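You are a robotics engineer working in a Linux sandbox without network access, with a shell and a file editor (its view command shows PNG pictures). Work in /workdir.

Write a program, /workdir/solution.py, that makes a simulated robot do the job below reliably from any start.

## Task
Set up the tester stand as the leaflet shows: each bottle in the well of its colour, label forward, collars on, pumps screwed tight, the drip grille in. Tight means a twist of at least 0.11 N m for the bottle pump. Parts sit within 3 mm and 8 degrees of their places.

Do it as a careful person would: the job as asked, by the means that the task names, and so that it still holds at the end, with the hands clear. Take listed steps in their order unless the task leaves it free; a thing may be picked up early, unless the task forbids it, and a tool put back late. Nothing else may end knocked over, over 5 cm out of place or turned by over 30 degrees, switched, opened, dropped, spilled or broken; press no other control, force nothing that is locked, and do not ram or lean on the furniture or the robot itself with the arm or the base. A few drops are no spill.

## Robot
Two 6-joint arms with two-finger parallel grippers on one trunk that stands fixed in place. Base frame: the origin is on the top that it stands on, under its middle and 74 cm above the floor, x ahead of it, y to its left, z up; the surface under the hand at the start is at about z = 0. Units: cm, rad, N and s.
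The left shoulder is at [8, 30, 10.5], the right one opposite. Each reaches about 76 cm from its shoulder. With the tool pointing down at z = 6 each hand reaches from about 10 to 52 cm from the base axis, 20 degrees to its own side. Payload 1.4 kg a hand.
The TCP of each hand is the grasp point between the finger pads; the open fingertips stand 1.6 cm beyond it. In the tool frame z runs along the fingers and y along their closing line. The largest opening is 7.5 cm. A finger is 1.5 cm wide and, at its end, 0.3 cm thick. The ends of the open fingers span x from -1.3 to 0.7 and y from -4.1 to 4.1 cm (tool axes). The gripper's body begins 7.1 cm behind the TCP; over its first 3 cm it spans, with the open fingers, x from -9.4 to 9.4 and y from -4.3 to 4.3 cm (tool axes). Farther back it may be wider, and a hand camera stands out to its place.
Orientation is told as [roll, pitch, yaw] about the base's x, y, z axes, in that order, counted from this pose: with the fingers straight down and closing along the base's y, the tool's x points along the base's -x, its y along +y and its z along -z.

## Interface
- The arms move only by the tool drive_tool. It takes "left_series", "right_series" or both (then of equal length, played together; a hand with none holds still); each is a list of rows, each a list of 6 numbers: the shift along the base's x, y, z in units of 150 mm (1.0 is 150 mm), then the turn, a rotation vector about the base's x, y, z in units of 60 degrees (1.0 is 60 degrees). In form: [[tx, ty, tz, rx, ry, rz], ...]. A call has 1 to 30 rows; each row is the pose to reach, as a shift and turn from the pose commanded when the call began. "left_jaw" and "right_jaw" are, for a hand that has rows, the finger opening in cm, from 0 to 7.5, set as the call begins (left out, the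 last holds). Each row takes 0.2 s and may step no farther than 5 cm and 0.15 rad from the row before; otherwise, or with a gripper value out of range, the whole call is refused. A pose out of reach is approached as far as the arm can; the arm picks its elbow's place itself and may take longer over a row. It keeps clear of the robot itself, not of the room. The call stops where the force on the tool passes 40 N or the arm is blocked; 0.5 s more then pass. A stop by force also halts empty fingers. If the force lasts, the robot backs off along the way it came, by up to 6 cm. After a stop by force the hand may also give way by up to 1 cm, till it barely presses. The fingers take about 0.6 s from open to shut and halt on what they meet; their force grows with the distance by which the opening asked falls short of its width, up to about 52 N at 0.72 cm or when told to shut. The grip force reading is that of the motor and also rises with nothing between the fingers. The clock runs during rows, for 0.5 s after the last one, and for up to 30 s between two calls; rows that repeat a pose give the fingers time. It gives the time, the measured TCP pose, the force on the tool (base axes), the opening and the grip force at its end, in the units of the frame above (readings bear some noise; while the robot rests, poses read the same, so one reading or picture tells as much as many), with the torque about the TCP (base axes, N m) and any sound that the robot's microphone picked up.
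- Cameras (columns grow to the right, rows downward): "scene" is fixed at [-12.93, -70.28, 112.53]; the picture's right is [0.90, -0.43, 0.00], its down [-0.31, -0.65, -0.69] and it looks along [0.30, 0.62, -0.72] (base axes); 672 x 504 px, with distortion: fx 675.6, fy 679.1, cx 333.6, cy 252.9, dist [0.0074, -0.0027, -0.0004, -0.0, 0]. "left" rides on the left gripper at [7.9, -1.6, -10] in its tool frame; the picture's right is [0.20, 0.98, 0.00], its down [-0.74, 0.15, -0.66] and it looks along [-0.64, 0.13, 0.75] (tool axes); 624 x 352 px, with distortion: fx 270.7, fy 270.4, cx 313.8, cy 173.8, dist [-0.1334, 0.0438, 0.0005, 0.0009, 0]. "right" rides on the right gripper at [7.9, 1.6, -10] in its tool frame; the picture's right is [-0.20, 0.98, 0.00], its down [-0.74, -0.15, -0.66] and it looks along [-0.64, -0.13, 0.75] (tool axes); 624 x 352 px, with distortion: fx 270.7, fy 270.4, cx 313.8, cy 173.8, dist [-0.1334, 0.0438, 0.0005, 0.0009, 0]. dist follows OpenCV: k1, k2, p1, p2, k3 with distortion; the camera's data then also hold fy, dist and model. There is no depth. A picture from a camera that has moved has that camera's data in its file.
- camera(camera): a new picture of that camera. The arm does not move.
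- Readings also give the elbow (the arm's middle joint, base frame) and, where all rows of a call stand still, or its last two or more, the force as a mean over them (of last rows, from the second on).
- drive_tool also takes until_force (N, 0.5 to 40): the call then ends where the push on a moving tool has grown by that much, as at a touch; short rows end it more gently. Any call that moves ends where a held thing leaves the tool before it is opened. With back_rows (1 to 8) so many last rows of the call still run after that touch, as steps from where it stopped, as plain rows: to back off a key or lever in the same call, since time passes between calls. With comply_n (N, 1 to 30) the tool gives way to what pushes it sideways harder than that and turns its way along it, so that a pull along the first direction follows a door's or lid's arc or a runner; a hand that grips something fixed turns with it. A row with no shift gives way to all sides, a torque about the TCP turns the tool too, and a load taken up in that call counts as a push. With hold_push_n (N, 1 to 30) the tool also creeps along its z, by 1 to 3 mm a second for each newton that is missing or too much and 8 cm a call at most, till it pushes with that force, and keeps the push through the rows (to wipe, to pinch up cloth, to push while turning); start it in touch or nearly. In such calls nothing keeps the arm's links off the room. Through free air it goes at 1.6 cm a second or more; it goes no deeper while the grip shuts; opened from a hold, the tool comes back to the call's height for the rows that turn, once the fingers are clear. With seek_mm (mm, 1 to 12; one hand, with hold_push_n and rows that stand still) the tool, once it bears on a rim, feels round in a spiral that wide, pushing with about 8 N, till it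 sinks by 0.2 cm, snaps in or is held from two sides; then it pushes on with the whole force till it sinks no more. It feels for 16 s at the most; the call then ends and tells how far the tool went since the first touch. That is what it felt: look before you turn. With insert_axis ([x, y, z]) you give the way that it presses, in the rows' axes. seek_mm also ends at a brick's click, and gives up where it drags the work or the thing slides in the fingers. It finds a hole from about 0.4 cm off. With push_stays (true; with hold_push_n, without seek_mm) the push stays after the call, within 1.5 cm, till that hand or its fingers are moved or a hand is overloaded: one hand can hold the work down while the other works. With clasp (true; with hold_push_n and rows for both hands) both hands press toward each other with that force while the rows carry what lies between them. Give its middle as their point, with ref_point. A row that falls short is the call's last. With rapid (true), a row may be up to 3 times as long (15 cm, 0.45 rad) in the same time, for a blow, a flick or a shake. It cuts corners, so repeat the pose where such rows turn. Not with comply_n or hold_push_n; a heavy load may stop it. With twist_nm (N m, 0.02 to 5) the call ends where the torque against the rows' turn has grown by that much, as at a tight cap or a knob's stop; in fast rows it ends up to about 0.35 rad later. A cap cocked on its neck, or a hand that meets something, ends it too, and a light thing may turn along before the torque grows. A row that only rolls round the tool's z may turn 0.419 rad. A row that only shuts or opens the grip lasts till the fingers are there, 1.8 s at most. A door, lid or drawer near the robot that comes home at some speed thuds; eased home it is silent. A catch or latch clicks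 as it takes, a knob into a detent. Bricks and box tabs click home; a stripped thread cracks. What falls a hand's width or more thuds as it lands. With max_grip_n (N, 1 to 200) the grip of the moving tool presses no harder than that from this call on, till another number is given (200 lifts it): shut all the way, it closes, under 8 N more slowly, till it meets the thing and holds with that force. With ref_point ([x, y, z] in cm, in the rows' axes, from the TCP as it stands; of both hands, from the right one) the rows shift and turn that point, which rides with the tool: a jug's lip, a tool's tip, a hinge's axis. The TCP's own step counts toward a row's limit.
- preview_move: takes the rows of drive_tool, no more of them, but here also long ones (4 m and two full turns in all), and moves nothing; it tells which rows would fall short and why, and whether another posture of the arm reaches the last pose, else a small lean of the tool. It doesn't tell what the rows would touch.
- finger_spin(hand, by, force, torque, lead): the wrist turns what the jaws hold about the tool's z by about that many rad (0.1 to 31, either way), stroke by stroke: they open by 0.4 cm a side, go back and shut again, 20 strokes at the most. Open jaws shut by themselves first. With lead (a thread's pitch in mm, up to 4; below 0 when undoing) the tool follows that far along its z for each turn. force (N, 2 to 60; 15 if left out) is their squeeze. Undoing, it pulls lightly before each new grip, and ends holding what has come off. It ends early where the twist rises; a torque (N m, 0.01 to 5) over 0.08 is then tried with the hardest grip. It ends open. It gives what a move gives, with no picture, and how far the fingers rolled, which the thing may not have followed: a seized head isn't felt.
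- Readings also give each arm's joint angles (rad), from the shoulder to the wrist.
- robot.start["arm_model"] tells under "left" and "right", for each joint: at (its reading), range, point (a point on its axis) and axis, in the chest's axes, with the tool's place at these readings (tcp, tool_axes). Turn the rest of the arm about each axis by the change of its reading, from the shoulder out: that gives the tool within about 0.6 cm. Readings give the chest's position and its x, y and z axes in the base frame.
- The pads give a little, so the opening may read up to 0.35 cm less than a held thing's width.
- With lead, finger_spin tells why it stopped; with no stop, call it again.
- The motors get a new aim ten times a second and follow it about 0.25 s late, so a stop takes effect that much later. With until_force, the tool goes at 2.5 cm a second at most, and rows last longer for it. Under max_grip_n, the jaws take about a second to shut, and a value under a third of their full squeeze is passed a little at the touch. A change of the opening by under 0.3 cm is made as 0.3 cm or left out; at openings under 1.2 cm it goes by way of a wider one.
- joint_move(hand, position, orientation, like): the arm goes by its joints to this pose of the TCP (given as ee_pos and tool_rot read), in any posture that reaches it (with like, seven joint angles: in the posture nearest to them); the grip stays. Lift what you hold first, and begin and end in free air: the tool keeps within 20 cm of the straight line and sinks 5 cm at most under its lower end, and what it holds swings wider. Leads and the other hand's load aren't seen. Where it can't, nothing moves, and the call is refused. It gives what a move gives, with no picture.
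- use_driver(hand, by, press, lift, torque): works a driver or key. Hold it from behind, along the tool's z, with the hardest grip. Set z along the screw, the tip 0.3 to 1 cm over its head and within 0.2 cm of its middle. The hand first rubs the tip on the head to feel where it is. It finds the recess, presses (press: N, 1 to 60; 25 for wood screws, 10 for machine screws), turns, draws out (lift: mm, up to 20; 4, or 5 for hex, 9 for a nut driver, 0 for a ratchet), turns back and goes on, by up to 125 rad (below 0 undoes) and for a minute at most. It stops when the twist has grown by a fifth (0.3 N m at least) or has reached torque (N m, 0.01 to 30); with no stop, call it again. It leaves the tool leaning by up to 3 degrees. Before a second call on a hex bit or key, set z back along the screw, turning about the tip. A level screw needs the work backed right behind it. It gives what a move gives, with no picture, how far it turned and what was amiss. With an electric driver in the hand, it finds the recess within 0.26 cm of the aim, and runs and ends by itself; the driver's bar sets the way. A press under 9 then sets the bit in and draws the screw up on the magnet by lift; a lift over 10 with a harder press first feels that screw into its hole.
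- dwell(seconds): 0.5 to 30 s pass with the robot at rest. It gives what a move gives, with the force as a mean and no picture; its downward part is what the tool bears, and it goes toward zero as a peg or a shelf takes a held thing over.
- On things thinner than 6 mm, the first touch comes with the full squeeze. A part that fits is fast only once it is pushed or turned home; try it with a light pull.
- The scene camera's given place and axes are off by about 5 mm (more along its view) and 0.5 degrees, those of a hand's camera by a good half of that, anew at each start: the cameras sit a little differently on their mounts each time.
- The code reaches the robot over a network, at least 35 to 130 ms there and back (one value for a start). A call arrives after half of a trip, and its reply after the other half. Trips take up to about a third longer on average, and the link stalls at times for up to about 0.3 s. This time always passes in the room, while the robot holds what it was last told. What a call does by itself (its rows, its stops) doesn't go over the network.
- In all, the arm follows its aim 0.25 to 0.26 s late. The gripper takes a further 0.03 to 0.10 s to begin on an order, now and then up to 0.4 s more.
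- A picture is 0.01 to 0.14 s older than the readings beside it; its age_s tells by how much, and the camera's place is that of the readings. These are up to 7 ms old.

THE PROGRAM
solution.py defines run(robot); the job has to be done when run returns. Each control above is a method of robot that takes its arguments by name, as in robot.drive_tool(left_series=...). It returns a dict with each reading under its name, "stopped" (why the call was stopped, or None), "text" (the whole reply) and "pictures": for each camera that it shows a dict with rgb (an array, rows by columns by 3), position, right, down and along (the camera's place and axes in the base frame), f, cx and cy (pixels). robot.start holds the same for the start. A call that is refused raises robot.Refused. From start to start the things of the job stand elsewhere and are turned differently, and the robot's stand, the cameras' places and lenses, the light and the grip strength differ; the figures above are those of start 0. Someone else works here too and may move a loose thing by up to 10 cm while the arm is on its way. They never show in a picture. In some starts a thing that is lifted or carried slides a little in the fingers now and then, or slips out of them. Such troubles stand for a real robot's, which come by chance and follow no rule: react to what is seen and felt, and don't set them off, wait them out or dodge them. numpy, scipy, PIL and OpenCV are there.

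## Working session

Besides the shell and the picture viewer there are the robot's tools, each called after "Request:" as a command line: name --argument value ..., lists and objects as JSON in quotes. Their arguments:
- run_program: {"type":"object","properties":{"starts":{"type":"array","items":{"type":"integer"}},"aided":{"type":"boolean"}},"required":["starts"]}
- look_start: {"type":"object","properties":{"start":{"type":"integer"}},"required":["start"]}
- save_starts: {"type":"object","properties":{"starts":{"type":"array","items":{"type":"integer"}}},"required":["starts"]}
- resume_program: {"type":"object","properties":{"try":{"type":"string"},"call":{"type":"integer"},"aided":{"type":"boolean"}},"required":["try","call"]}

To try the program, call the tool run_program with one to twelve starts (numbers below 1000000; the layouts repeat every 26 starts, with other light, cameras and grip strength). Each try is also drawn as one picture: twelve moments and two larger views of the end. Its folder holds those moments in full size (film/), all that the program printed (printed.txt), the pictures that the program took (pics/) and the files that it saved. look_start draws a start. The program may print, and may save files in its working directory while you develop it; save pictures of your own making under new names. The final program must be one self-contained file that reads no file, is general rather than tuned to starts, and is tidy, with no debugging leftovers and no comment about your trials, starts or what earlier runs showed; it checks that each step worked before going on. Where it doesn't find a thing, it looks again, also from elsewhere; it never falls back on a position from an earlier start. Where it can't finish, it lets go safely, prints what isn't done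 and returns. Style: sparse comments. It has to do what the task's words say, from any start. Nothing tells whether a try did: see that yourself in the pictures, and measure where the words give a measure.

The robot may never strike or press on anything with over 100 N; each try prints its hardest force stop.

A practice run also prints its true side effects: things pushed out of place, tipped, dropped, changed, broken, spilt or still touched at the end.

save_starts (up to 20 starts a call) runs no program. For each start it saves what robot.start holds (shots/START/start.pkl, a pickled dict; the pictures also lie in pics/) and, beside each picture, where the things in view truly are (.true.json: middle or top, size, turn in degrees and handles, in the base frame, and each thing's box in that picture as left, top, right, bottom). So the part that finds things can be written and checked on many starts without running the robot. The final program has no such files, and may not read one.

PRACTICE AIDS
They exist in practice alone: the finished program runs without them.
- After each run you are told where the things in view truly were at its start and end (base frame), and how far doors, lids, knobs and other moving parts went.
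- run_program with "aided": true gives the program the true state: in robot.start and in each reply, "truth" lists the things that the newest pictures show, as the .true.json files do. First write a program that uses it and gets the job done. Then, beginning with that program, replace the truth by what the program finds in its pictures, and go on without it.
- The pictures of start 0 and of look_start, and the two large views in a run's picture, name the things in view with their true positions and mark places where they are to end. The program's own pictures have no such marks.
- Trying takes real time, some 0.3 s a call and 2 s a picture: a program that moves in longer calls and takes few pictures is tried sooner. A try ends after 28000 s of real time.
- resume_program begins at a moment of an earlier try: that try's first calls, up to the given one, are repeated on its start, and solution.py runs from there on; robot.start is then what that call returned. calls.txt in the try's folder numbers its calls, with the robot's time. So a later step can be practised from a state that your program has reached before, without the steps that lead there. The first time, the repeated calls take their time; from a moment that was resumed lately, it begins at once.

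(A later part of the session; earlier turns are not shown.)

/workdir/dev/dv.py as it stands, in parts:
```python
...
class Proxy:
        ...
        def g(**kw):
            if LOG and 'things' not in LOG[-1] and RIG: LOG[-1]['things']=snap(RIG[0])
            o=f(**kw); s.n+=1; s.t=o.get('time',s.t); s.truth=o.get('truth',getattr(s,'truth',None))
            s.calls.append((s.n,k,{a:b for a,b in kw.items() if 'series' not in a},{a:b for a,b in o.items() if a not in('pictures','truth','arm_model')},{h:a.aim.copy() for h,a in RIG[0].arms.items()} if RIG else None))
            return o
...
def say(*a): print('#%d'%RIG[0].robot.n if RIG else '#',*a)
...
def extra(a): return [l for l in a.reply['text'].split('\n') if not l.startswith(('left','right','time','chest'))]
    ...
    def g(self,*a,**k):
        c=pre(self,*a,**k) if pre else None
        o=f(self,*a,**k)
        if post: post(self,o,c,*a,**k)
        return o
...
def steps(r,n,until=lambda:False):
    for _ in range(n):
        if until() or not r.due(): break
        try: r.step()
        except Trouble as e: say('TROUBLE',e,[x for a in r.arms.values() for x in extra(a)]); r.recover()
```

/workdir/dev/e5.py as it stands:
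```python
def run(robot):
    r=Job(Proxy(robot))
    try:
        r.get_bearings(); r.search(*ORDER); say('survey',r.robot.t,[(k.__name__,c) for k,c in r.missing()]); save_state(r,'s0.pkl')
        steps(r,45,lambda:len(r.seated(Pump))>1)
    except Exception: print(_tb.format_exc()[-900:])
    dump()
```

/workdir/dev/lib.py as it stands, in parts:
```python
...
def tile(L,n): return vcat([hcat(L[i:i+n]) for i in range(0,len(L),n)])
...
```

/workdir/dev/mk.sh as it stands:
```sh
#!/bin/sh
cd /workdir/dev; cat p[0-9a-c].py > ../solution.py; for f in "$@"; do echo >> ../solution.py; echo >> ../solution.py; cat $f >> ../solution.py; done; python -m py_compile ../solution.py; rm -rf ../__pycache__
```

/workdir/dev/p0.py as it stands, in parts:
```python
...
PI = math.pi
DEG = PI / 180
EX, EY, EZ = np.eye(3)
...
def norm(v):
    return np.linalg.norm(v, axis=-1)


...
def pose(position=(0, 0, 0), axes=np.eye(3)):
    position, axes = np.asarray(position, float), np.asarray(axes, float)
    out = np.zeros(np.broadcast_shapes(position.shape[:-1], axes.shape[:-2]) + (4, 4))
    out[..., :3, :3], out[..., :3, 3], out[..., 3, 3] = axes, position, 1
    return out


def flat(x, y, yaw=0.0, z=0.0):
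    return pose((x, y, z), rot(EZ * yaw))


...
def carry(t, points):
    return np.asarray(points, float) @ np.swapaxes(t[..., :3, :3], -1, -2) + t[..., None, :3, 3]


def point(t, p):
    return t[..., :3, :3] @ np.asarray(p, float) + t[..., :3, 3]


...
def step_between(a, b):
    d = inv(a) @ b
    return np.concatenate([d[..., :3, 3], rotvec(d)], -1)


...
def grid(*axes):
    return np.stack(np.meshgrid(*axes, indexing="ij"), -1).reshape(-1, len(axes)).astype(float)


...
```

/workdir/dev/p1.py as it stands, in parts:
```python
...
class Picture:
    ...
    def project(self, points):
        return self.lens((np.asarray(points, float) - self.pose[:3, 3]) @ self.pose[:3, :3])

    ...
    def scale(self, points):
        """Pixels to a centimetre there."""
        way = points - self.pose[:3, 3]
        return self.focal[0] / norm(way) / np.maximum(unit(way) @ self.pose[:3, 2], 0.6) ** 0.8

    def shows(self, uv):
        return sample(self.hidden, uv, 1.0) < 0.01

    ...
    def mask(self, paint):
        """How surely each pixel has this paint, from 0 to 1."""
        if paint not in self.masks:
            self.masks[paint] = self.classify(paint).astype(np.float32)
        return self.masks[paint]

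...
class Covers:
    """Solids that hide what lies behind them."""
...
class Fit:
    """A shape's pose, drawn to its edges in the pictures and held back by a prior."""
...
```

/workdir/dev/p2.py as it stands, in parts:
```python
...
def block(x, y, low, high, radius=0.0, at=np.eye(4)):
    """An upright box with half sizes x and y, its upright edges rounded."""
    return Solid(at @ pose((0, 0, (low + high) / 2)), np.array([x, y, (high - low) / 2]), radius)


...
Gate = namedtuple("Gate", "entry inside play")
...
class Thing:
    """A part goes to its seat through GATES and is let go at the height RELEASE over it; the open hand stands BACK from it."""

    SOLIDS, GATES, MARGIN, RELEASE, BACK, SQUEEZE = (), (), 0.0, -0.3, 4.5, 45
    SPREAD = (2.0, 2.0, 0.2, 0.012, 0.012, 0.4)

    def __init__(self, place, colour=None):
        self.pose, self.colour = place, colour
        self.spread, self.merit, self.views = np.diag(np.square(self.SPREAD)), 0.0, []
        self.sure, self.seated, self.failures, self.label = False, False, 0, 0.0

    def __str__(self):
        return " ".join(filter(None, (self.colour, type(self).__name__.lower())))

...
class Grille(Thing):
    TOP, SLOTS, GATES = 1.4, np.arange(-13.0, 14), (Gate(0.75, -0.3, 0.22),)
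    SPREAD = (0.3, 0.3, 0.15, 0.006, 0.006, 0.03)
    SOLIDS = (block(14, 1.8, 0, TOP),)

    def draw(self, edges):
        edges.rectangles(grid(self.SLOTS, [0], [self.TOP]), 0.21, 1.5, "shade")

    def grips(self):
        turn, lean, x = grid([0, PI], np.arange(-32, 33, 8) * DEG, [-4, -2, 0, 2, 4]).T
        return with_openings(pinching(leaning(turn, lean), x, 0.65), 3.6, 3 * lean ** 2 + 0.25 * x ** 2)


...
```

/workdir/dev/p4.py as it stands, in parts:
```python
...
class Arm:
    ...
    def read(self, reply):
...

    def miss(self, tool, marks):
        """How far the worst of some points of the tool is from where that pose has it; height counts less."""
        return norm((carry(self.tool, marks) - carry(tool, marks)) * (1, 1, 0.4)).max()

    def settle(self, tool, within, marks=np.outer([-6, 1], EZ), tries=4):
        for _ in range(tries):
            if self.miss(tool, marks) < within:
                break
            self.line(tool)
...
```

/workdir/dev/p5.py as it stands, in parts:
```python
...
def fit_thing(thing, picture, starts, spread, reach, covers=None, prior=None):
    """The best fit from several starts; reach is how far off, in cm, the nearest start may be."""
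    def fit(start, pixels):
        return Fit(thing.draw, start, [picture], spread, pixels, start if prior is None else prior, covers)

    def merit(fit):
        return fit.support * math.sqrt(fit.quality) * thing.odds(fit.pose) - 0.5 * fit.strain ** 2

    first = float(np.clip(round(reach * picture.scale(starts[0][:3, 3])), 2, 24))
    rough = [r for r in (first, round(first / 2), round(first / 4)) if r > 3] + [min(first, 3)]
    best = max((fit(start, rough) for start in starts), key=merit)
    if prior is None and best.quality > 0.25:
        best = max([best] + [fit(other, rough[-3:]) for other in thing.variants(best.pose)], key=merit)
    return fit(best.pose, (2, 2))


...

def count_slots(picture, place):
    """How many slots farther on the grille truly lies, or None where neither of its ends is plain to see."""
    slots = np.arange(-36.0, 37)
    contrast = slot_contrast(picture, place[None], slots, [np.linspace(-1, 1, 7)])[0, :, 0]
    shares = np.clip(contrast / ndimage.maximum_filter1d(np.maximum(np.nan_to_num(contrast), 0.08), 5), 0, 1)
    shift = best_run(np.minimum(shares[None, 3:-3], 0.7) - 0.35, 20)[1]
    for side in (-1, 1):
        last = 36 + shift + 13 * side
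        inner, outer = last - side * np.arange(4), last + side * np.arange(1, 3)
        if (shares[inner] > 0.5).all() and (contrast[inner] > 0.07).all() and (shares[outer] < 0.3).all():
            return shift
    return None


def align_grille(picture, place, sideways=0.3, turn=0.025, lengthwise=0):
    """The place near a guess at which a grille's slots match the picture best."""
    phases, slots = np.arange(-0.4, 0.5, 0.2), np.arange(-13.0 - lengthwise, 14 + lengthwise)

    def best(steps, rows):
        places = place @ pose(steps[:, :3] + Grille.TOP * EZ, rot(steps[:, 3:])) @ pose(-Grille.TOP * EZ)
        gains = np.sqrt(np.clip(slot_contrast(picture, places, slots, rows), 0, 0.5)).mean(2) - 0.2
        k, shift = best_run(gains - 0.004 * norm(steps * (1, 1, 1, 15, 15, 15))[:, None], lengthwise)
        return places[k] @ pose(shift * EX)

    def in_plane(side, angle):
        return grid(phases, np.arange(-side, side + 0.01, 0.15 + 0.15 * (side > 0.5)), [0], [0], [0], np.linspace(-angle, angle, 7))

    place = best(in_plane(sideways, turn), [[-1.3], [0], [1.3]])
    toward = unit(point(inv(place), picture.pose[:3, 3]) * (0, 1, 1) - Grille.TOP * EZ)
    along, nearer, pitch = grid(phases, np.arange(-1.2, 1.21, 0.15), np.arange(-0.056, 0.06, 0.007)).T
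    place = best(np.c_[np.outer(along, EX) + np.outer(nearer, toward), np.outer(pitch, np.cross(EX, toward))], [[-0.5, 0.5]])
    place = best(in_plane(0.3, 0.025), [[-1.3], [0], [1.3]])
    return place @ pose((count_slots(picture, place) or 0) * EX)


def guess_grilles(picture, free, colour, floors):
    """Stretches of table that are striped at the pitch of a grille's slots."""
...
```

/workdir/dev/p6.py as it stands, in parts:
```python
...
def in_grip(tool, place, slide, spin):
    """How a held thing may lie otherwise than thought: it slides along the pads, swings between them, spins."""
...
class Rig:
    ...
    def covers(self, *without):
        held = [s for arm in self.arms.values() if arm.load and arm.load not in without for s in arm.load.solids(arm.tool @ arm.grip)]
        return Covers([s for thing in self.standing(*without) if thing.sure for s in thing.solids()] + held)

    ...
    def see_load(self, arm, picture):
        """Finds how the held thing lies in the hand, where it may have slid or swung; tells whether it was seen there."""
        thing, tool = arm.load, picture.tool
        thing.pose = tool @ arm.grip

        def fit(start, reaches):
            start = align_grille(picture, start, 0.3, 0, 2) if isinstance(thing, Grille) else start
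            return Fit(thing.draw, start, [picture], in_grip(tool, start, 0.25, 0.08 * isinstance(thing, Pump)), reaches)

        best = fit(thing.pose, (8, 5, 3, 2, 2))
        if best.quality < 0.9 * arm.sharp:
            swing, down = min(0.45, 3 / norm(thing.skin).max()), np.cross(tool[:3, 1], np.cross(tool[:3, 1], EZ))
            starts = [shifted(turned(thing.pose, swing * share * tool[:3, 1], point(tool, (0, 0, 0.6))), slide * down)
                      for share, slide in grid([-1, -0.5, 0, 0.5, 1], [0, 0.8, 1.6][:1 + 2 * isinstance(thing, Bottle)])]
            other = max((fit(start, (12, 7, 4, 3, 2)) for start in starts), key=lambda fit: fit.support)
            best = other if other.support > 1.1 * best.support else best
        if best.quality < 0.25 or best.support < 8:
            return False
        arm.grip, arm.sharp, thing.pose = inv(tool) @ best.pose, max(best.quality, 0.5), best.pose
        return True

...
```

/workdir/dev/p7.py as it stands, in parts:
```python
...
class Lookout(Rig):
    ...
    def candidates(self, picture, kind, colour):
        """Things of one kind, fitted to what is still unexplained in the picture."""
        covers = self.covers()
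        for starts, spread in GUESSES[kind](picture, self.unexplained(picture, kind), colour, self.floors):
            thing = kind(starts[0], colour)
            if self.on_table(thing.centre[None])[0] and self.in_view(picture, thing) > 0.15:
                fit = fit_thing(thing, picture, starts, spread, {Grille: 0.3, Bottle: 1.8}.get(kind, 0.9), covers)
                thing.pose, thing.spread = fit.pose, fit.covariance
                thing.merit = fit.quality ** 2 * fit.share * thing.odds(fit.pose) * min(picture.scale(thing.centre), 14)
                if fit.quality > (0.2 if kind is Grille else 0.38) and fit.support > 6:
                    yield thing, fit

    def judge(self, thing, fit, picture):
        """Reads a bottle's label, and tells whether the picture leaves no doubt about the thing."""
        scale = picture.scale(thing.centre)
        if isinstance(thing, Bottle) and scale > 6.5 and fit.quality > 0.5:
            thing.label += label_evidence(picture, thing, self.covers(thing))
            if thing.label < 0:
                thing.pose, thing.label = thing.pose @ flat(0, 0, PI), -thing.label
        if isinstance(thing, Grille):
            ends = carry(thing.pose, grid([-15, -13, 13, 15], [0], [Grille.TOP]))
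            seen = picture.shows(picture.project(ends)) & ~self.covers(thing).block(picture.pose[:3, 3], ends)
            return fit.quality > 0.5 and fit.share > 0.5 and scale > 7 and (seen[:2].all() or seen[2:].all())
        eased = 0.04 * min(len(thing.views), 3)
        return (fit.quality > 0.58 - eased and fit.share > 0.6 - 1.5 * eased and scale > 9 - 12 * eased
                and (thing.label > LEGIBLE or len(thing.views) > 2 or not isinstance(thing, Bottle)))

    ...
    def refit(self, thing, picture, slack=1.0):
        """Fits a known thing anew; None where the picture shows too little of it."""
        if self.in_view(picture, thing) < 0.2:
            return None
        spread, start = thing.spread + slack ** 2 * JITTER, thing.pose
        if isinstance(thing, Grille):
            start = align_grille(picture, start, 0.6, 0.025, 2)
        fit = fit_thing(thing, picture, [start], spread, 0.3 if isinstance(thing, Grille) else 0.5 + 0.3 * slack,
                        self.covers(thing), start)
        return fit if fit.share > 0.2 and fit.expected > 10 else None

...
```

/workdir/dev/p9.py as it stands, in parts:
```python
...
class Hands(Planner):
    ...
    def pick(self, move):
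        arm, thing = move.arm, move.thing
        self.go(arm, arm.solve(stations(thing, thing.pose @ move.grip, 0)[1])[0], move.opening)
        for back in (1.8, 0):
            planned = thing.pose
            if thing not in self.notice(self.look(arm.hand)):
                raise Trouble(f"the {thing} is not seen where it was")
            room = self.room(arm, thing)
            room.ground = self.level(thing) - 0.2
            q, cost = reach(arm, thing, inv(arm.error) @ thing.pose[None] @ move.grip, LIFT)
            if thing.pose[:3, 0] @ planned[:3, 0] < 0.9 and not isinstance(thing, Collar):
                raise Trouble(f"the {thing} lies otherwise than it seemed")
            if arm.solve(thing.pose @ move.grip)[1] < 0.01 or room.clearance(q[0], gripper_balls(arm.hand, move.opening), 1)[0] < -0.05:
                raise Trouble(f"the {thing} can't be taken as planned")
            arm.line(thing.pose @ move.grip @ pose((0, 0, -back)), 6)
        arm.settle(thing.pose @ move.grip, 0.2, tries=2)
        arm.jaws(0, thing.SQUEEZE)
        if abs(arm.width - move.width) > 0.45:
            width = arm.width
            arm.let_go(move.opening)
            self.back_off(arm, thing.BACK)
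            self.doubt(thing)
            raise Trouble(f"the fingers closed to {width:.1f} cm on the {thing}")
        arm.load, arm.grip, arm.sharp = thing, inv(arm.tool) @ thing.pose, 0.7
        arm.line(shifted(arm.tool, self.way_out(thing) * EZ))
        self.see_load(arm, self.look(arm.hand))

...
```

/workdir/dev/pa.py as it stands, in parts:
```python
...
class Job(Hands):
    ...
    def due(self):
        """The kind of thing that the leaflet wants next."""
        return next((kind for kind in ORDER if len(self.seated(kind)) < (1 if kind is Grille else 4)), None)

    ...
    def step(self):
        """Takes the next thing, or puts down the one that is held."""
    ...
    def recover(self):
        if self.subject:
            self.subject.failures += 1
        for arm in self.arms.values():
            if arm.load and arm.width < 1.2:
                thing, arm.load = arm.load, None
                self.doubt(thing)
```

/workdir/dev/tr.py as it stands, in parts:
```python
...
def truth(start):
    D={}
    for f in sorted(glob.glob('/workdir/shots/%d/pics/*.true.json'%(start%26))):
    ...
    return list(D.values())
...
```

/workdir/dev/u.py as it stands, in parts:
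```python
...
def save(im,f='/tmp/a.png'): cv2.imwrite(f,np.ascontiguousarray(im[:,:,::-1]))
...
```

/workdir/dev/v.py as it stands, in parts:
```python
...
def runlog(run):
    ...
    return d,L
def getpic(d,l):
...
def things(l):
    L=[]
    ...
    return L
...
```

```bash
cd /workdir/dev; python - <<'EOF'
import re
def sub(f,a,b,n=1):
    s=open(f).read(); assert a in s,(f,a); open(f,'w').write(s.replace(a,b) if n==0 else s.replace(a,b,n))
sub('p5.py','''        inner, outer = last - side * np.arange(4), last + side * np.arange(1, 3)
        if (shares[inner] > 0.5).all() and (contrast[inner] > 0.07).all() and (shares[outer] < 0.3).all():
            return shift
''','''        inner, outer = contrast[last - side * np.arange(3)].min(), contrast[last + side * np.arange(1, 3)].max()
        pitch = norm(np.diff(picture.project(carry(place, grid(slots[last] + (-0.5, 0.5), [0], [Grille.TOP]))), axis=0))
        if inner > 0.13 and outer < 0.25 * inner and pitch > 3.8:
            return shift
''')
sub('p2.py','''(Gate(0.75, -0.3, 0.22),)
    SPREAD = (0.3, 0.3, 0.15, 0.006, 0.006, 0.03)''','''(Gate(0.75, 0.12, 0.22),)
    SPREAD, SLIDE, FINEST = (0.3, 0.3, 0.3, 0.012, 0.012, 0.03), 0.04, 2''')
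sub('p2.py',"3 * lean ** 2 + 0.25 * x ** 2","10 * lean ** 2 + 0.25 * x ** 2")
sub('p2.py','''    SPREAD = (2.0, 2.0, 0.2, 0.012, 0.012, 0.4)
''','''    SPREAD, SLIDE, FINEST = (2.0, 2.0, 0.2, 0.012, 0.012, 0.4), 0.25, 99
''')
sub('p5.py',"first = float(np.clip(round(reach * picture.scale(starts[0][:3, 3])), 2, 24))","first = float(np.clip(round(reach * picture.scale(starts[0][:3, 3])), 2, min(24, thing.FINEST)))")
sub('p6.py','''        def fit(start, reaches):
            start = align_grille(picture, start, 0.3, 0, 2) if isinstance(thing, Grille) else start
            return Fit(thing.draw, start, [picture], in_grip(tool, start, 0.25, 0.08 * isinstance(thing, Pump)), reaches)

        best = fit(thing.pose, (8, 5, 3, 2, 2))
''','''        def fit(start, slide, reaches):
            spread = in_grip(tool, start, slide, 0.08 * isinstance(thing, Pump))
            return Fit(thing.draw, start, [picture], spread, np.minimum(reaches, thing.FINEST))

        best = fit(thing.pose, thing.SLIDE, (8, 5, 3, 2, 2))
''')
sub('p6.py','''            other = max((fit(start, (12, 7, 4, 3, 2)) for start in starts), key=lambda fit: fit.support)
''','''            if isinstance(thing, Grille):
                starts = [align_grille(picture, start) for start in starts]
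            other = max((fit(start, 0.25, (12, 7, 4, 3, 2)) for start in starts), key=lambda fit: fit.support)
''')
sub('p7.py','''            ends = carry(thing.pose, grid([-15, -13, 13, 15], [0], [Grille.TOP]))
            seen = picture.shows(picture.project(ends)) & ~self.covers(thing).block(picture.pose[:3, 3], ends)
            return fit.quality > 0.5 and fit.share > 0.5 and scale > 7 and (seen[:2].all() or seen[2:].all())
''','''            return fit.quality > 0.55 and fit.share > 0.4 and scale > 7 and count_slots(picture, thing.pose, self.covers(thing)) == 0
''')
sub('p5.py','def count_slots(picture, place):','def count_slots(picture, place, covers):')
sub('p5.py','''    shares = np.clip(contrast /''','''    contrast[covers.block(picture.pose[:3, 3], carry(place, grid(slots, [0], [Grille.TOP])))] = np.nan
    shares = np.clip(contrast /''')
sub('p5.py','''    place = best(in_plane(0.3, 0.025), [[-1.3], [0], [1.3]])
    return place @ pose((count_slots(picture, place) or 0) * EX)
''','''    return best(in_plane(0.3, 0.025), [[-1.3], [0], [1.3]])
''')
sub('p5.py','''    return fit(best.pose, (2, 2))
''','''    best = fit(best.pose, (2, 2))
    if isinstance(thing, Grille):
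        best.pose = best.pose @ pose((count_slots(picture, best.pose, covers) or 0) * EX)
    return best
''')
sub('p7.py',"start = align_grille(picture, start, 0.6, 0.025, 2)","start = align_grille(picture, start, 0.6)")
sub('p7.py',"[start], spread, 0.3 if isinstance(thing, Grille) else 0.5 + 0.3 * slack,\n                        self.covers(thing), start)","[start], spread, 0.5 + 0.3 * slack, self.covers(thing), start)")
sub('p7.py',"{Grille: 0.3, Bottle: 1.8}.get(kind, 0.9)","1.8 if kind is Bottle else 0.9")
sub('pa.py','''        if isinstance(thing, Grille):
            starts = [align_grille(picture, start, 0.3, 0, 2) for start in starts[:1]]
        fits = [Fit(thing.draw, start, [picture], (0.4, 0.4, 0.5, 0.1, 0.1, 0.1), (10, 6, 3, 2, 2), covers=self.covers(thing)) for start in starts]
''','''        if isinstance(thing, Grille):
            starts = [align_grille(picture, seat)]
        fits = [fit_thing(thing, picture, [start], (0.4, 0.4, 0.5, 0.1, 0.1, 0.1), 0.6, self.covers(thing), start) for start in starts]
''')
sub('p4.py','''    def miss(self, tool, marks):
        """How far the worst of some points of the tool is from where that pose has it; height counts less."""
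        return norm((carry(self.tool, marks) - carry(tool, marks)) * (1, 1, 0.4)).max()

    def settle(self, tool, within, marks=np.outer([-6, 1], EZ), tries=4):
        for _ in range(tries):
            if self.miss(tool, marks) < within:
''','''    def miss(self, tool, marks, weights=(1, 1, 0.4)):
        """How far the worst of some points of the tool is from where that pose has it."""
        return norm((carry(self.tool, marks) - carry(tool, marks)) * weights).max()

    def settle(self, tool, within, marks=np.outer([-3, 1], EZ), weights=(1, 1, 0.4)):
        for _ in range(4):
            if self.miss(tool, marks, weights) < within:
''')
sub('p9.py',"arm.settle(thing.pose @ move.grip, 0.2, tries=2)","arm.settle(thing.pose @ move.grip, 0.25, weights=(1, 1, 1.5))")
s=open('e5.py').read().replace("steps(r,45,","steps(r,30,"); open('e5.py','w').write(s)
sub('dv.py',"""    for _ in range(n):
        if until() or not r.due(): break
        try: r.step()
        except Trouble as e: say('TROUBLE',e,[x for a in r.arms.values() for x in extra(a)]); r.recover()""","""    bad=0
    for _ in range(n):
        if until() or not r.due() or bad>5: break
        try: r.step()
        except Trouble as e: say('TROUBLE',e); r.recover(); bad+=1""")
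EOF
cat > g3.py <<'EOF'
from v import *
from tr import truth
import sys
for run in sys.argv[1:]:
  d,L=runlog(run); G=[t for t in truth(int(run.split('start')[1])) if 'grille' in t['name']][0]; T0=flat(*G['centre'][:2],G['yaw']*DEG)
  for l in L['pics']:
    if l['n']>44: break
    p=getpic(d,l); g=Grille(T0); vis=p.shows(p.project(carry(T0,g.skin))).mean()
    out=[]
    for st,sp in guess_grilles(p,p.hidden<.5,None,None):
        f=fit_thing(g,p,st,sp,.9,Covers([])); e=step_between(T0,f.pose if f.pose[:3,0]@T0[:3,0]>0 else f.pose@flat(0,0,PI))
        if f.quality>.2: out.append('q%.2f sh%.2f %s %s %s'%(f.quality,f.share,count_slots(p,f.pose,Covers([])),e[:3].round(1),(e[3:]/DEG).round(1)))
    if out or vis>.3: print(run,l['n'],l['cam'],'vis %.2f sc %.1f'%(vis,p.scale(T0[:3,3])),out)
EOF
ls ../runs; python g3.py 010_start4 007_start16
```

```text
003_start4
004_start4
005_start1
005_start17
005_start2
005_start24
006_start4
007_start16
007_start4
008_start4
009_start4
010_start4
010_start4 3 scene vis 1.00 sc 4.7 ['q0.45 sh1.00 0 [ 1.2  0.1 -0.3] [-0.4 -0.6 -0.6]']
010_start4 6 scene vis 1.00 sc 4.7 ['q0.45 sh1.00 0 [ 0.7  0.4 -0.3] [-0.4 -0.  -0.6]', 'q0.46 sh1.00 0 [ 0.7  0.4 -0.3] [-0.4  0.  -0.6]']
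010_start4 10 right vis 0.00 sc 6.2 ['q0.35 sh0.48 None [39.9 76.5  0.6] [ 0.1  2.  13.4]']
010_start4 11 scene vis 1.00 sc 4.7 ['q0.45 sh1.00 0 [ 0.1 -0.2 -0.2] [-0.4  0.2 -0.6]', 'q0.45 sh1.00 0 [ 0.1 -0.2 -0.1] [-0.6  0.1 -0.5]']
010_start4 21 scene vis 0.91 sc 4.6 ['q0.45 sh0.96 0 [ 0.2 -0.4 -0. ] [-0.5  0.4 -0.8]', 'q0.45 sh0.96 0 [ 0.2 -0.4 -0.1] [-0.6  0.2 -0.7]']
010_start4 23 left vis 0.58 sc 9.1 ['q0.91 sh0.62 0 [ 0.2 -0.4 -0. ] [-0.  -0.2 -0.7]']
010_start4 26 left vis 0.47 sc 9.7 ['q0.97 sh0.43 0 [ 0.1 -0.4  0.2] [ 0.3  0.2 -0.7]']
010_start4 29 right vis 0.00 sc 7.0 ['q0.31 sh0.07 None [64.7 46.  -0. ] [  0.1   0.1 -67.4]']
010_start4 32 left vis 0.32 sc 7.3 ['q0.39 sh0.17 0 [ 0.1 -0.2  0.3] [-0.1 -0.8 -1.3]']
010_start4 39 right vis 0.73 sc 15.0 ['q0.86 sh0.76 0 [ 0.  -0.5  0.3] [-0.5  0.8 -0.9]']
010_start4 41 right vis 0.78 sc 15.6 ['q0.80 sh0.83 None [-0.1 -0.7  0.4] [-0.6  1.1 -0.9]', 'q0.31 sh0.29 None [-15.7  62.8  -0.1] [ 0.9  0.  34.1]']Traceback (most recent call last):
  File "/workdir/dev/g3.py", line 5, in <module>
    d,L=runlog(run); G=[t for t in truth(int(run.split('start')[1])) if 'grille' in t['name']][0]; T0=flat(*G['centre'][:2],G['yaw']*DEG)
        ~~~~~~^^^^^
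  File "/workdir/dev/v.py", line 4, in runlog
    d=glob.glob('/workdir/runs/%s'%run)[0]; L=pickle.load(open(d+'/log.pkl','rb')); cams=[c[0] for c in L['calls'] if c[1]=='camera']
                                              ~~~~~~~~~~~^^^^^^^^^^^^^^^^^^^^^^^^^
EOFError: Ran out of input
```

```bash
cd /workdir/dev; ./mk.sh dv.py e5.py
```

```text
(no output)
```

Request:
run_program --starts '[4,1]' --aided true

```text
start 4: the program ran to its end; ended at 844 s after 451 calls; force stops 0; side effects: none; picture: runs/011_start4/film.png
truly, at the start (base frame, cm): blue tester bottle middle [41.4, 3.0, 5.7], turned -67.0 degrees; tester collar middle [43.7, -6.6, 0.5], turned -39.0 degrees; orange tester bottle middle [32.9, 16.9, 5.7], turned -69.0 degrees; tester collar middle [24.5, -9.8, 0.5], turned 146.0 degrees; green tester bottle middle [42.1, 14.8, 5.7], turned 31.0 degrees; tester collar middle [16.1, -17.1, 0.5], turned 4.0 degrees; pink tester bottle middle [46.1, -14.1, 5.7], turned 100.0 degrees; tester collar middle [42.9, -66.2, 0.5], turned 141.0 degrees; drip grille middle [15.1, 5.0, 0.7], turned -105.0 degrees; bottle pump middle [18.9, -56.5, 1.5], turned -106.0 degrees; bottle pump middle [20.4, -63.9, 1.5], turned 147.0 degrees; bottle pump middle [18.5, -38.4, 1.5], turned -46.0 degrees; bottle pump middle [20.5, -48.8, 1.5], turned -103.0 degrees; leaflet middle [64.2, -35.6, 13.3], turned -90.0 degrees; sealed cotton pads carton middle [68.0, 27.0, 4.5], turned -89.0 degrees; sealed tint gloves carton middle [68.0, 55.0, 4.5], turned -82.0 degrees
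truly, at the end (base frame, cm): blue tester bottle middle [40.3, -14.7, 5.0], turned -90.0 degrees; tester collar middle [43.7, -6.6, 0.5], turned -39.0 degrees; orange tester bottle middle [36.5, -22.9, 6.5], turned -89.0 degrees; tester collar middle [24.5, -9.8, 0.5], turned 146.0 degrees; green tester bottle middle [36.4, -31.0, 6.5], turned -90.0 degrees; tester collar middle [16.1, -17.1, 0.5], turned 4.0 degrees; pink tester bottle middle [36.4, -39.3, 6.5], turned -90.0 degrees; drip grille middle [30.2, -27.0, 3.3], turned 90.0 degrees; bottle pump middle [18.9, -56.5, 1.5], turned -106.0 degrees; bottle pump middle [20.4, -63.9, 1.5], turned 147.0 degrees; bottle pump middle [18.5, -38.4, 1.5], turned -46.0 degrees; bottle pump middle [20.5, -48.8, 1.5], turned -103.0 degrees; sealed cotton pads carton middle [68.0, 27.0, 4.5], turned -89.0 degrees; sealed tint gloves carton middle [68.0, 55.0, 4.5], turned -82.0 degrees; leaflet middle [64.2, -35.6, 13.3], turned -90.0 degrees
ht cost 4.4 lean 45 open 7.0 FINAL [32. 17. -0.] t 309
#184   load True q 0.50 (0.20 0.04 -0.08|2.6 -0.1 -0.2)
#184   held w 4.64 q 0.50 (0.42 -0.04 0.47|0.2 3.3 -0.0)
#184 PUT orange bottle right cost 0.2 lean 42 open 7.0 FINAL t 328
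#186   load True q 0.50 (0.00 -0.12 -0.00|-3.4 0.2 -0.9)
#188   load True q 0.50 (0.03 0.23 -2.11|2.7 -0.3 -0.1)
#197   hover (0.11 -0.09 0.08|-0.4 -0.2 -0.3) S err (0.04 0.04 -0.03|-0.1 0.0 -0.2)
#198   sink 1.3 True (-0.12 -0.13 1.27|-0.3 0.1 0.3) [-0.1, 0.1, -0.3]
#200   sink -0.3 True (-0.20 0.08 -0.19|0.4 0.2 0.3) [0.3, -0.5, -0.3]
#203   CONFIRM orange bottle True q 0.74 [ 0.41 -0.07 -0.16] dz 0.23
#231 PICK green bottle right cost 7.6 lean 66 open 4.6 FINAL [42. 14. -0.] t 418
#243   held w 2.12 q 0.83 (0.07 0.02 0.02|0.2 0.6 -0.0)
#243 PUT green bottle right cost 0.3 lean 65 open 4.5 FINAL t 436
#250   hover (-0.02 -0.09 -0.05|-0.1 0.0 -0.0)  err (-0.00 -0.00 -0.00|0.0 0.0 0.0)
#251   sink 1.3 False (0.29 0.41 1.80|0.9 -0.5 -0.8) [-0.3, -0.3, 0.7]
#257   hover (0.04 -0.13 -0.00|-0.1 -0.0 -0.3)  err (-0.00 -0.00 -0.00|-0.0 -0.0 -0.0)
#258   sink 1.3 False (0.28 0.39 1.90|0.5 -0.6 -0.3) [-1.0, 0.1, 1.4]
#263   hover (-0.02 -0.04 0.08|-0.1 0.3 -0.2)  err (-0.00 -0.00 -0.00|0.0 0.0 -0.0)
#264   sink 1.3 True (0.08 0.17 1.58|0.3 -0.4 0.1) [1.2, 0.6, -0.1]
#266   sink -0.3 True (0.04 0.15 -0.01|0.7 -0.0 -0.1) [0.1, 0.1, -0.3]
#269   CONFIRM green bottle True q 0.74 [ 0.27 -0.15 -0.1 ] dz 0.15
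#294 PICK pink bottle right cost 7.8 lean 18 open 7.0 spot [ 30. -33.] [ 45. -15.  -0.] t 518
#304   held w 4.57 q 0.53 (-0.02 0.07 -0.16|0.1 -0.4 1.1)
#304 PUT pink bottle right cost 4.1 lean 18 open 7.0 spot [ 35. -30.] t 534
#309   sink -0.8 True (-0.07 0.09 0.23|-0.1 -0.3 0.5) [0.9, 0.9, 7.0]
#340 PICK pink bottle right cost 3.8 lean 18 open 6.0 FINAL [  2. -62.   0.] t 612
#342   doubt pump [ 20. -63.   2.]
#348   load True q 0.51 (0.21 -0.19 -0.71|-0.9 -3.0 0.1)
#348   held w 3.56 q 0.51 (-0.25 0.01 -0.72|-0.4 3.2 0.5)
#348 PUT pink bottle right cost 0.6 lean 15 open 6.0 FINAL t 625
#350   load True q 0.58 (-0.28 0.08 0.46|0.9 1.1 -1.2)
#361   hover (0.14 -0.05 0.05|-0.0 -0.5 -0.2) S err (0.13 -0.02 0.07|0.1 0.2 -0.2)
#362   sink 1.3 True (0.03 -0.04 1.33|-0.2 -0.1 0.0) [-0.3, 0.1, 0.8]
#364   sink -0.3 True (0.03 -0.07 -0.28|-0.2 -0.0 0.1) [0.8, 0.3, -0.9]
#367   CONFIRM pink bottle True q 0.85 [-0.04 -0.01 -0.13] dz 0.16
#393 TROUBLE no bottle can be taken
#422 TROUBLE no bottle can be taken
#451 TROUBLE no bottle can be taken

start 1: the program ran to its end; ended at 447 s after 237 calls; force stops 0; side effects: none; picture: runs/011_start1/film.png
truly, at the start (base frame, cm): blue tester bottle middle [28.5, 55.7, 5.7], turned -55.0 degrees; tester collar middle [17.5, 29.9, 0.5], turned 56.0 degrees; orange tester bottle middle [15.4, 58.4, 5.7], turned 70.0 degrees; tester collar middle [38.6, 2.5, 0.5], turned -13.0 degrees; green tester bottle middle [43.6, 53.3, 5.7], turned -60.0 degrees; tester collar middle [44.3, 0.3, 0.5], turned 14.0 degrees; pink tester bottle middle [39.3, 61.8, 5.7], turned 78.0 degrees; tester collar middle [17.7, 20.2, 0.5], turned -47.0 degrees; drip grille middle [33.7, 45.9, 0.7], turned -5.0 degrees; bottle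 pump middle [47.1, 17.9, 1.5], turned -29.0 degrees; bottle pump middle [44.8, 2.0, 1.5], turned 76.0 degrees; bottle pump middle [16.8, 15.4, 1.5], turned 92.0 degrees; bottle pump middle [18.1, -4.2, 1.5], turned 177.0 degrees; leaflet middle [65.4, 13.1, 13.3], turned -90.0 degrees
truly, at the end (base frame, cm): blue tester bottle middle [36.5, 35.2, 6.5], turned -90.0 degrees; tester collar middle [17.5, 29.9, 0.5], turned 56.0 degrees; orange tester bottle middle [36.5, 24.4, 5.7], turned -90.0 degrees; tester collar middle [38.6, 2.5, 0.5], turned -13.0 degrees; green tester bottle middle [45.7, 19.1, 2.9], turned -67.0 degrees; tester collar middle [44.3, 0.3, 0.5], turned 14.0 degrees; pink tester bottle middle [36.4, 10.7, 6.5], turned -89.0 degrees; tester collar middle [17.7, 20.2, 0.5], turned -47.0 degrees; drip grille middle [30.2, 23.1, 3.3], turned -90.0 degrees; bottle pump middle [48.7, 14.5, 1.6], turned -73.0 degrees; bottle pump middle [44.8, 2.0, 1.5], turned 76.0 degrees; bottle pump middle [16.8, 15.4, 1.5], turned 92.0 degrees; bottle pump middle [18.1, -4.2, 1.5], turned 177.0 degrees; detangler middle [17.5, -70.5, 4.0], turned -80.0 degrees; gift tray middle [31.5, -75.0, 1.8], turned -90.0 degrees; bath foam middle [9.5, -75.5, 4.0], turned -85.0 degrees
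.36 -0.09 -0.21] dz 0.26
#81 PICK green bottle left cost 3.8 lean 27 open 7.0 FINAL [43. 54. -0.] t 151
#89   held w 4.55 q 0.50 (0.20 -0.02 -0.09|0.7 -1.7 0.3)
#89 PUT green bottle left cost 0.2 lean 29 open 6.9 FINAL t 161
#91   load True q 0.50 (-0.24 1.03 -0.84|13.5 2.5 1.4)
#91 TROUBLE the green bottle has slid in the fingers
#91 PUT green bottle left cost 0.3 lean 15 open 6.9 FINAL t 165
#97   hover (-0.05 0.05 -0.05|-1.0 -0.3 0.2) S err (0.05 -0.01 0.07|-0.3 0.1 0.3)
#98   sink 1.3 True (-0.12 0.02 1.31|0.1 0.1 0.2) [1.5, 0.5, -0.9]
#100   sink -0.3 False (-0.06 0.00 0.63|0.4 0.1 -0.0) [-0.2, 0.1, 9.5]
#103   doubt green bottle [37. 19.  1.]
#103   CONFIRM green bottle False q 0.15 [ 0.95 -0.4   2.13] dz 2.57
#103 TROUBLE the green bottle is not in its seat
#105   doubt pump [46. 17.  2.]
#129 PICK pink bottle left cost 3.8 lean 27 open 6.0 FINAL [39. 62. -0.] t 233
#137   load True q 0.66 (0.44 0.11 -0.43|-0.0 -1.9 -0.0)
#137   held w 3.60 q 0.66 (-0.11 -0.11 -0.47|-0.1 1.9 -0.5)
#137 PUT pink bottle left cost 0.4 lean 25 open 6.0 FINAL t 244
#139   load True q 0.52 (-0.18 -0.07 0.03|-1.6 4.6 -0.6)
#141   load True q 0.56 (-0.06 -0.03 -0.00|-1.2 2.8 -0.3)
#143   hover (0.00 0.06 0.08|-0.5 1.4 -0.1) S err (0.10 -0.05 -0.01|-0.0 0.5 0.2)
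#144   sink 1.3 True (0.07 -0.03 1.30|-0.0 0.0 -0.2) [1.8, -0.4, -0.1]
#146   sink -0.3 True (0.16 0.05 0.32|0.3 -0.4 -0.0) [-1.5, -0.3, 5.0]
#149   CONFIRM pink bottle True q 0.70 [ 0.   -0.11 -0.08] dz 0.09
#152   doubt pump [19. -3.  1.]
#181 PICK orange bottle left cost 4.1 lean 18 open 6.0 FINAL [14. 59. -0.] t 338
#189   held w 3.57 q 0.50 (-0.32 -0.05 -0.27|-0.0 -1.2 0.0)
#189 PUT orange bottle left cost 1.0 lean 19 open 6.0 FINAL t 349
#191   load True q 0.50 (0.43 -0.07 -0.71|-0.6 -6.8 0.7)
#191 TROUBLE the orange bottle has slid in the fingers
#191 PUT orange bottle left cost 1.0 lean 12 open 6.0 FINAL t 356
#193   load True q 0.50 (-0.94 0.09 -0.67|0.3 5.6 0.1)
#193 TROUBLE the orange bottle has slid in the fingers
#193 PUT orange bottle left cost 1.7 lean 18 open 6.0 FINAL t 357
#197   load True q 0.52 (-2.68 0.09 0.39|0.8 23.6 0.0)
#207   hover (-0.02 0.09 -0.11|-0.1 -0.5 0.2) S err (0.02 0.12 -0.09|-0.2 -0.0 -0.0)
#208   sink 1.3 True (-0.02 0.13 1.44|0.3 -0.2 0.0) [1.8, 1.4, 0.0]
#210   sink -0.3 True (0.01 0.00 -0.24|0.1 -0.1 -0.0) [-0.8, 0.7, -0.9]
#211 TROUBLE the left arm can't reach so far
#213   doubt pump [48. 14.  1.]
#215   doubt orange bottle [37. 27.  1.]
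#237 TROUBLE no bottle can be taken
```

```bash
cd /workdir/dev; head -48 ../runs/011_start4/printed.txt | cut -c1-170; head -22 ../runs/011_start1/printed.txt | cut -c1-170; python v.py 011_start1 .85 85 89 91 97 103 137 189 191 197
```

```text
#35   doubt green bottle [42. 14. -0.]
#47 survey 116.1 []
#47 PICK grille right cost 7.4 lean 8 open 6.0 FINAL [14.  5.  0.] t 116
#55   load True q 0.84 (-1.02 -0.21 0.01|-0.0 0.0 0.2)
#55   held w 3.53 q 0.84 (-0.82 0.03 0.23|0.2 0.0 0.3)
#55 PUT grille right cost 7.7 lean 8 open 5.9 spot [ 30. -33.] t 129
#61   sink -0.8 False (0.52 0.32 0.53|1.0 -1.1 0.6) [-1.0, -0.5, 11.3]
#64 PICK grille right cost 7.4 lean 8 open 6.0 FINAL [ -1. -58.   1.] t 146
#74   held w 3.53 q 0.82 (-0.10 0.03 0.17|0.1 0.3 -0.1)
#74 PUT grille right cost 7.7 lean 8 open 5.9 spot [-22. -20.] t 156
#80   sink -0.8 True (0.30 -0.24 0.17|-0.6 -0.7 -0.3) [1.7, -1.7, 9.1]
#83 PICK grille right cost 7.4 lean 8 open 6.0 FINAL [14. -5.  0.] t 172
#91   held w 3.53 q 0.91 (0.06 0.02 0.20|-0.2 0.4 -0.4)
#91 PUT grille right cost 7.8 lean 8 open 5.9 spot [ 31. -30.] t 180
#92 TROUBLE the right arm was stopped: stopped in row 3 (right hand): the held thing left the tool; the commanded pose is now the measured one
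#92   doubt grille [14. -5.  3.]
#94 PICK grille right cost 9.7 lean 8 open 6.0 FINAL [14. -5.  0.] t 186
#102   held w 3.53 q 0.89 (0.10 0.02 0.03|-0.1 -0.3 -0.2)
#102 PUT grille right cost 5.1 lean 8 open 5.9 FINAL t 198
#117   hover (0.02 0.01 0.02|0.0 0.1 -0.0) S err (0.06 -0.00 -0.03|0.2 0.3 0.0)
#118   sink 0.1 True (0.01 -0.03 0.48|0.2 0.1 0.0) [0.0, -0.1, 5.4]
#119   sink -0.3 True (-0.16 0.01 0.18|0.5 0.6 -0.0) [-0.5, -0.8, 9.7]
#122   CONFIRM grille True q 0.95 [-0.01 -0.02  0.22] dz 0.22
#122 PICK blue bottle right cost 4.0 lean 36 open 7.0 FINAL [41.  3. -0.] t 220
#126   doubt blue bottle [41.  3.  0.]
#126   doubt green bottle [42. 15. -1.]
#126 TROUBLE the blue bottle is not seen where it was
#128 PICK blue bottle right cost 3.9 lean 27 open 7.0 FINAL [41.  3. -0.] t 231
#136   held w 4.57 q 0.56 (0.01 0.03 0.21|-0.6 1.7 0.0)
#136 PUT blue bottle right cost 0.2 lean 25 open 7.0 FINAL t 242
#138   load True q 0.50 (0.04 0.26 -0.37|2.2 -0.1 -0.3)
#140   hover (-0.00 0.02 0.20|-0.1 -0.0 -0.6) S err (0.07 -0.04 0.04|0.4 -0.1 -0.2)
#142   sink 1.3 True (0.10 -0.14 1.47|-0.3 -0.2 -0.0) [-0.5, 0.6, 2.8]
#143   sink -0.3 False (0.01 -0.19 1.46|-0.1 -0.1 0.2) [-0.1, -0.1, 9.1]
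#146   doubt blue bottle [ 36. -15.   1.]
#146   CONFIRM blue bottle False q 0.29 [ 1.31 -0.03 -0.59] dz 1.13
#146 TROUBLE the blue bottle is not in its seat
#172 PICK orange bottle right cost 4.4 lean 45 open 7.0 FINAL [32. 17. -0.] t 309
#184   load True q 0.50 (0.20 0.04 -0.08|2.6 -0.1 -0.2)
#184   held w 4.64 q 0.50 (0.42 -0.04 0.47|0.2 3.3 -0.0)
#184 PUT orange bottle right cost 0.2 lean 42 open 7.0 FINAL t 328
#186   load True q 0.50 (0.00 -0.12 -0.00|-3.4 0.2 -0.9)
#188   load True q 0.50 (0.03 0.23 -2.11|2.7 -0.3 -0.1)
#197   hover (0.11 -0.09 0.08|-0.4 -0.2 -0.3) S err (0.04 0.04 -0.03|-0.1 0.0 -0.2)
#198   sink 1.3 True (-0.12 -0.13 1.27|-0.3 0.1 0.3) [-0.1, 0.1, -0.3]
#200   sink -0.3 True (-0.20 0.08 -0.19|0.4 0.2 0.3) [0.3, -0.5, -0.3]
#203   CONFIRM orange bottle True q 0.74 [ 0.41 -0.07 -0.16] dz 0.23
#231 PICK green bottle right cost 7.6 lean 66 open 4.6 FINAL [42. 14. -0.] t 418
#37 survey 92.8 []
#37 PICK grille left cost 7.5 lean 8 open 6.0 FINAL [33. 46. -0.] t 93
#39   doubt blue bottle [28. 57. -0.]
#45   held w 3.51 q 0.89 (-0.23 -0.03 -0.04|-0.2 -0.6 0.5)
#45 PUT grille left cost 2.7 lean 9 open 5.9 FINAL t 105
#51   hover (0.06 -0.08 0.09|0.1 0.0 0.0) S err (0.06 0.02 -0.05|-0.1 0.2 -0.1)
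#52   sink 0.1 True (0.14 0.08 0.29|0.3 -0.4 0.1) [0.1, 1.1, 3.9]
#53   sink -0.3 True (0.06 0.12 0.25|0.4 -0.2 0.1) [-0.5, 0.8, 6.0]
#56   CONFIRM grille True q 0.93 [-0.05  0.07  0.22] dz 0.24
#60 PICK blue bottle left cost 3.7 lean 27 open 7.0 FINAL [28. 56. -0.] t 125
#68   held w 4.55 q 0.50 (-0.05 -0.04 0.05|0.5 1.8 0.8)
#68 PUT blue bottle left cost 0.2 lean 25 open 6.9 FINAL t 136
#70   load True q 0.50 (0.02 -0.20 0.04|-4.4 0.2 0.2)
#72   hover (-0.01 -0.01 0.02|0.1 0.5 -0.3) S err (0.02 -0.07 0.12|0.3 -0.0 0.1)
#73   sink 1.3 False (-0.05 -0.17 1.91|-0.2 0.1 0.1) [-1.7, -1.2, 7.5]
#75   hover (0.06 -0.06 0.05|-0.7 -0.5 0.2) S err (0.04 0.07 0.10|0.1 0.0 -0.1)
#76   sink 1.3 True (-0.14 0.10 1.69|0.8 0.3 0.0) [1.3, 0.5, -0.2]
#78   sink -0.3 True (-0.05 0.34 -0.13|0.8 0.1 -0.1) [0.3, 0.1, 0.0]
#81   CONFIRM blue bottle True q 0.68 [ 0.36 -0.09 -0.21] dz 0.26
#81 PICK green bottle left cost 3.8 lean 27 open 7.0 FINAL [43. 54. -0.] t 151
#89   held w 4.55 q 0.50 (0.20 -0.02 -0.09|0.7 -1.7 0.3)
#89 PUT green bottle left cost 0.2 lean 29 open 6.9 FINAL t 161
```

View /tmp/a.png

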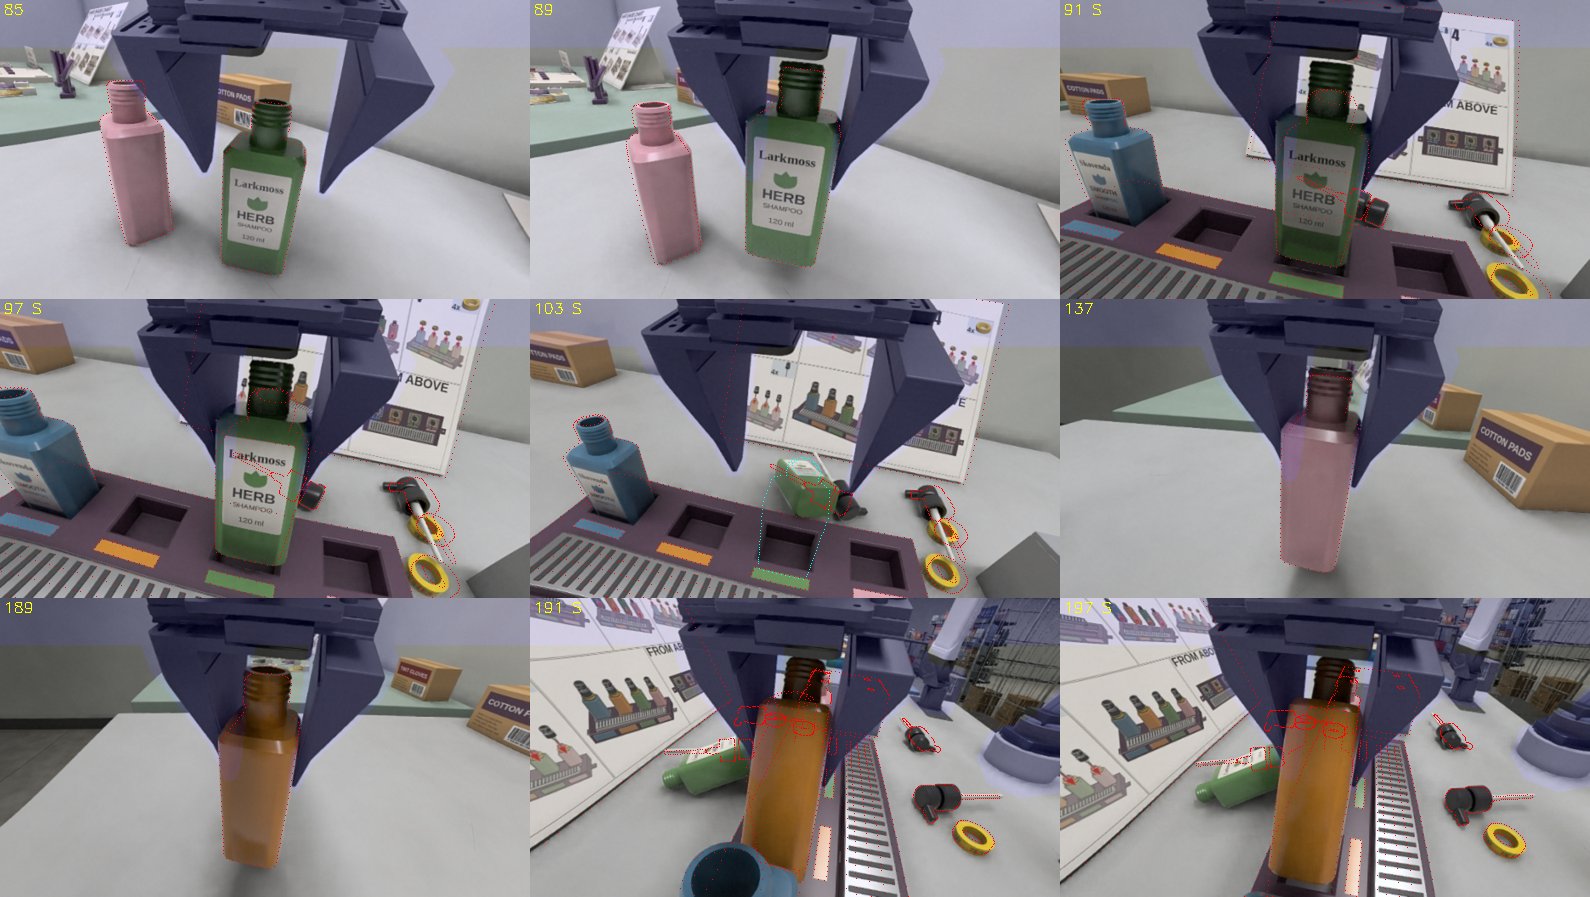

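```bash
cd /workdir/dev; cat > b1.py <<'EOF'
from v import *
out=[]
for run,ns in (('011_start1',(70,91,139,191)),('011_start4',(138,186,245,350))):
    d,L=runlog(run)
    for n in ns:
        l=min(L['pics'],key=lambda l:abs(l['n']-n)); p=getpic(d,l); G=list(l['grip'].values())[0]
        B=min((t for t in things(l) if isinstance(t,Bottle)),key=lambda t:norm((t.pose-l['tool']@G)[:3,3]))
        c=p.project(point(l['tool'],(0,0,0))).astype(int); x0=c[0]-95
        im=(255*np.clip(p.rgb*.7,0,1)**.5).astype(np.uint8)[:310,x0:x0+190]
        m=np.repeat((255*p.mask('pale '+B.colour)).astype(np.uint8)[:310,x0:x0+190,None],3,2)
        out.append(np.hstack([im[::-1,::-1],m[::-1,::-1]]))
save(tile(out,4))
EOF
python b1.py
```

```text
(no output)
```

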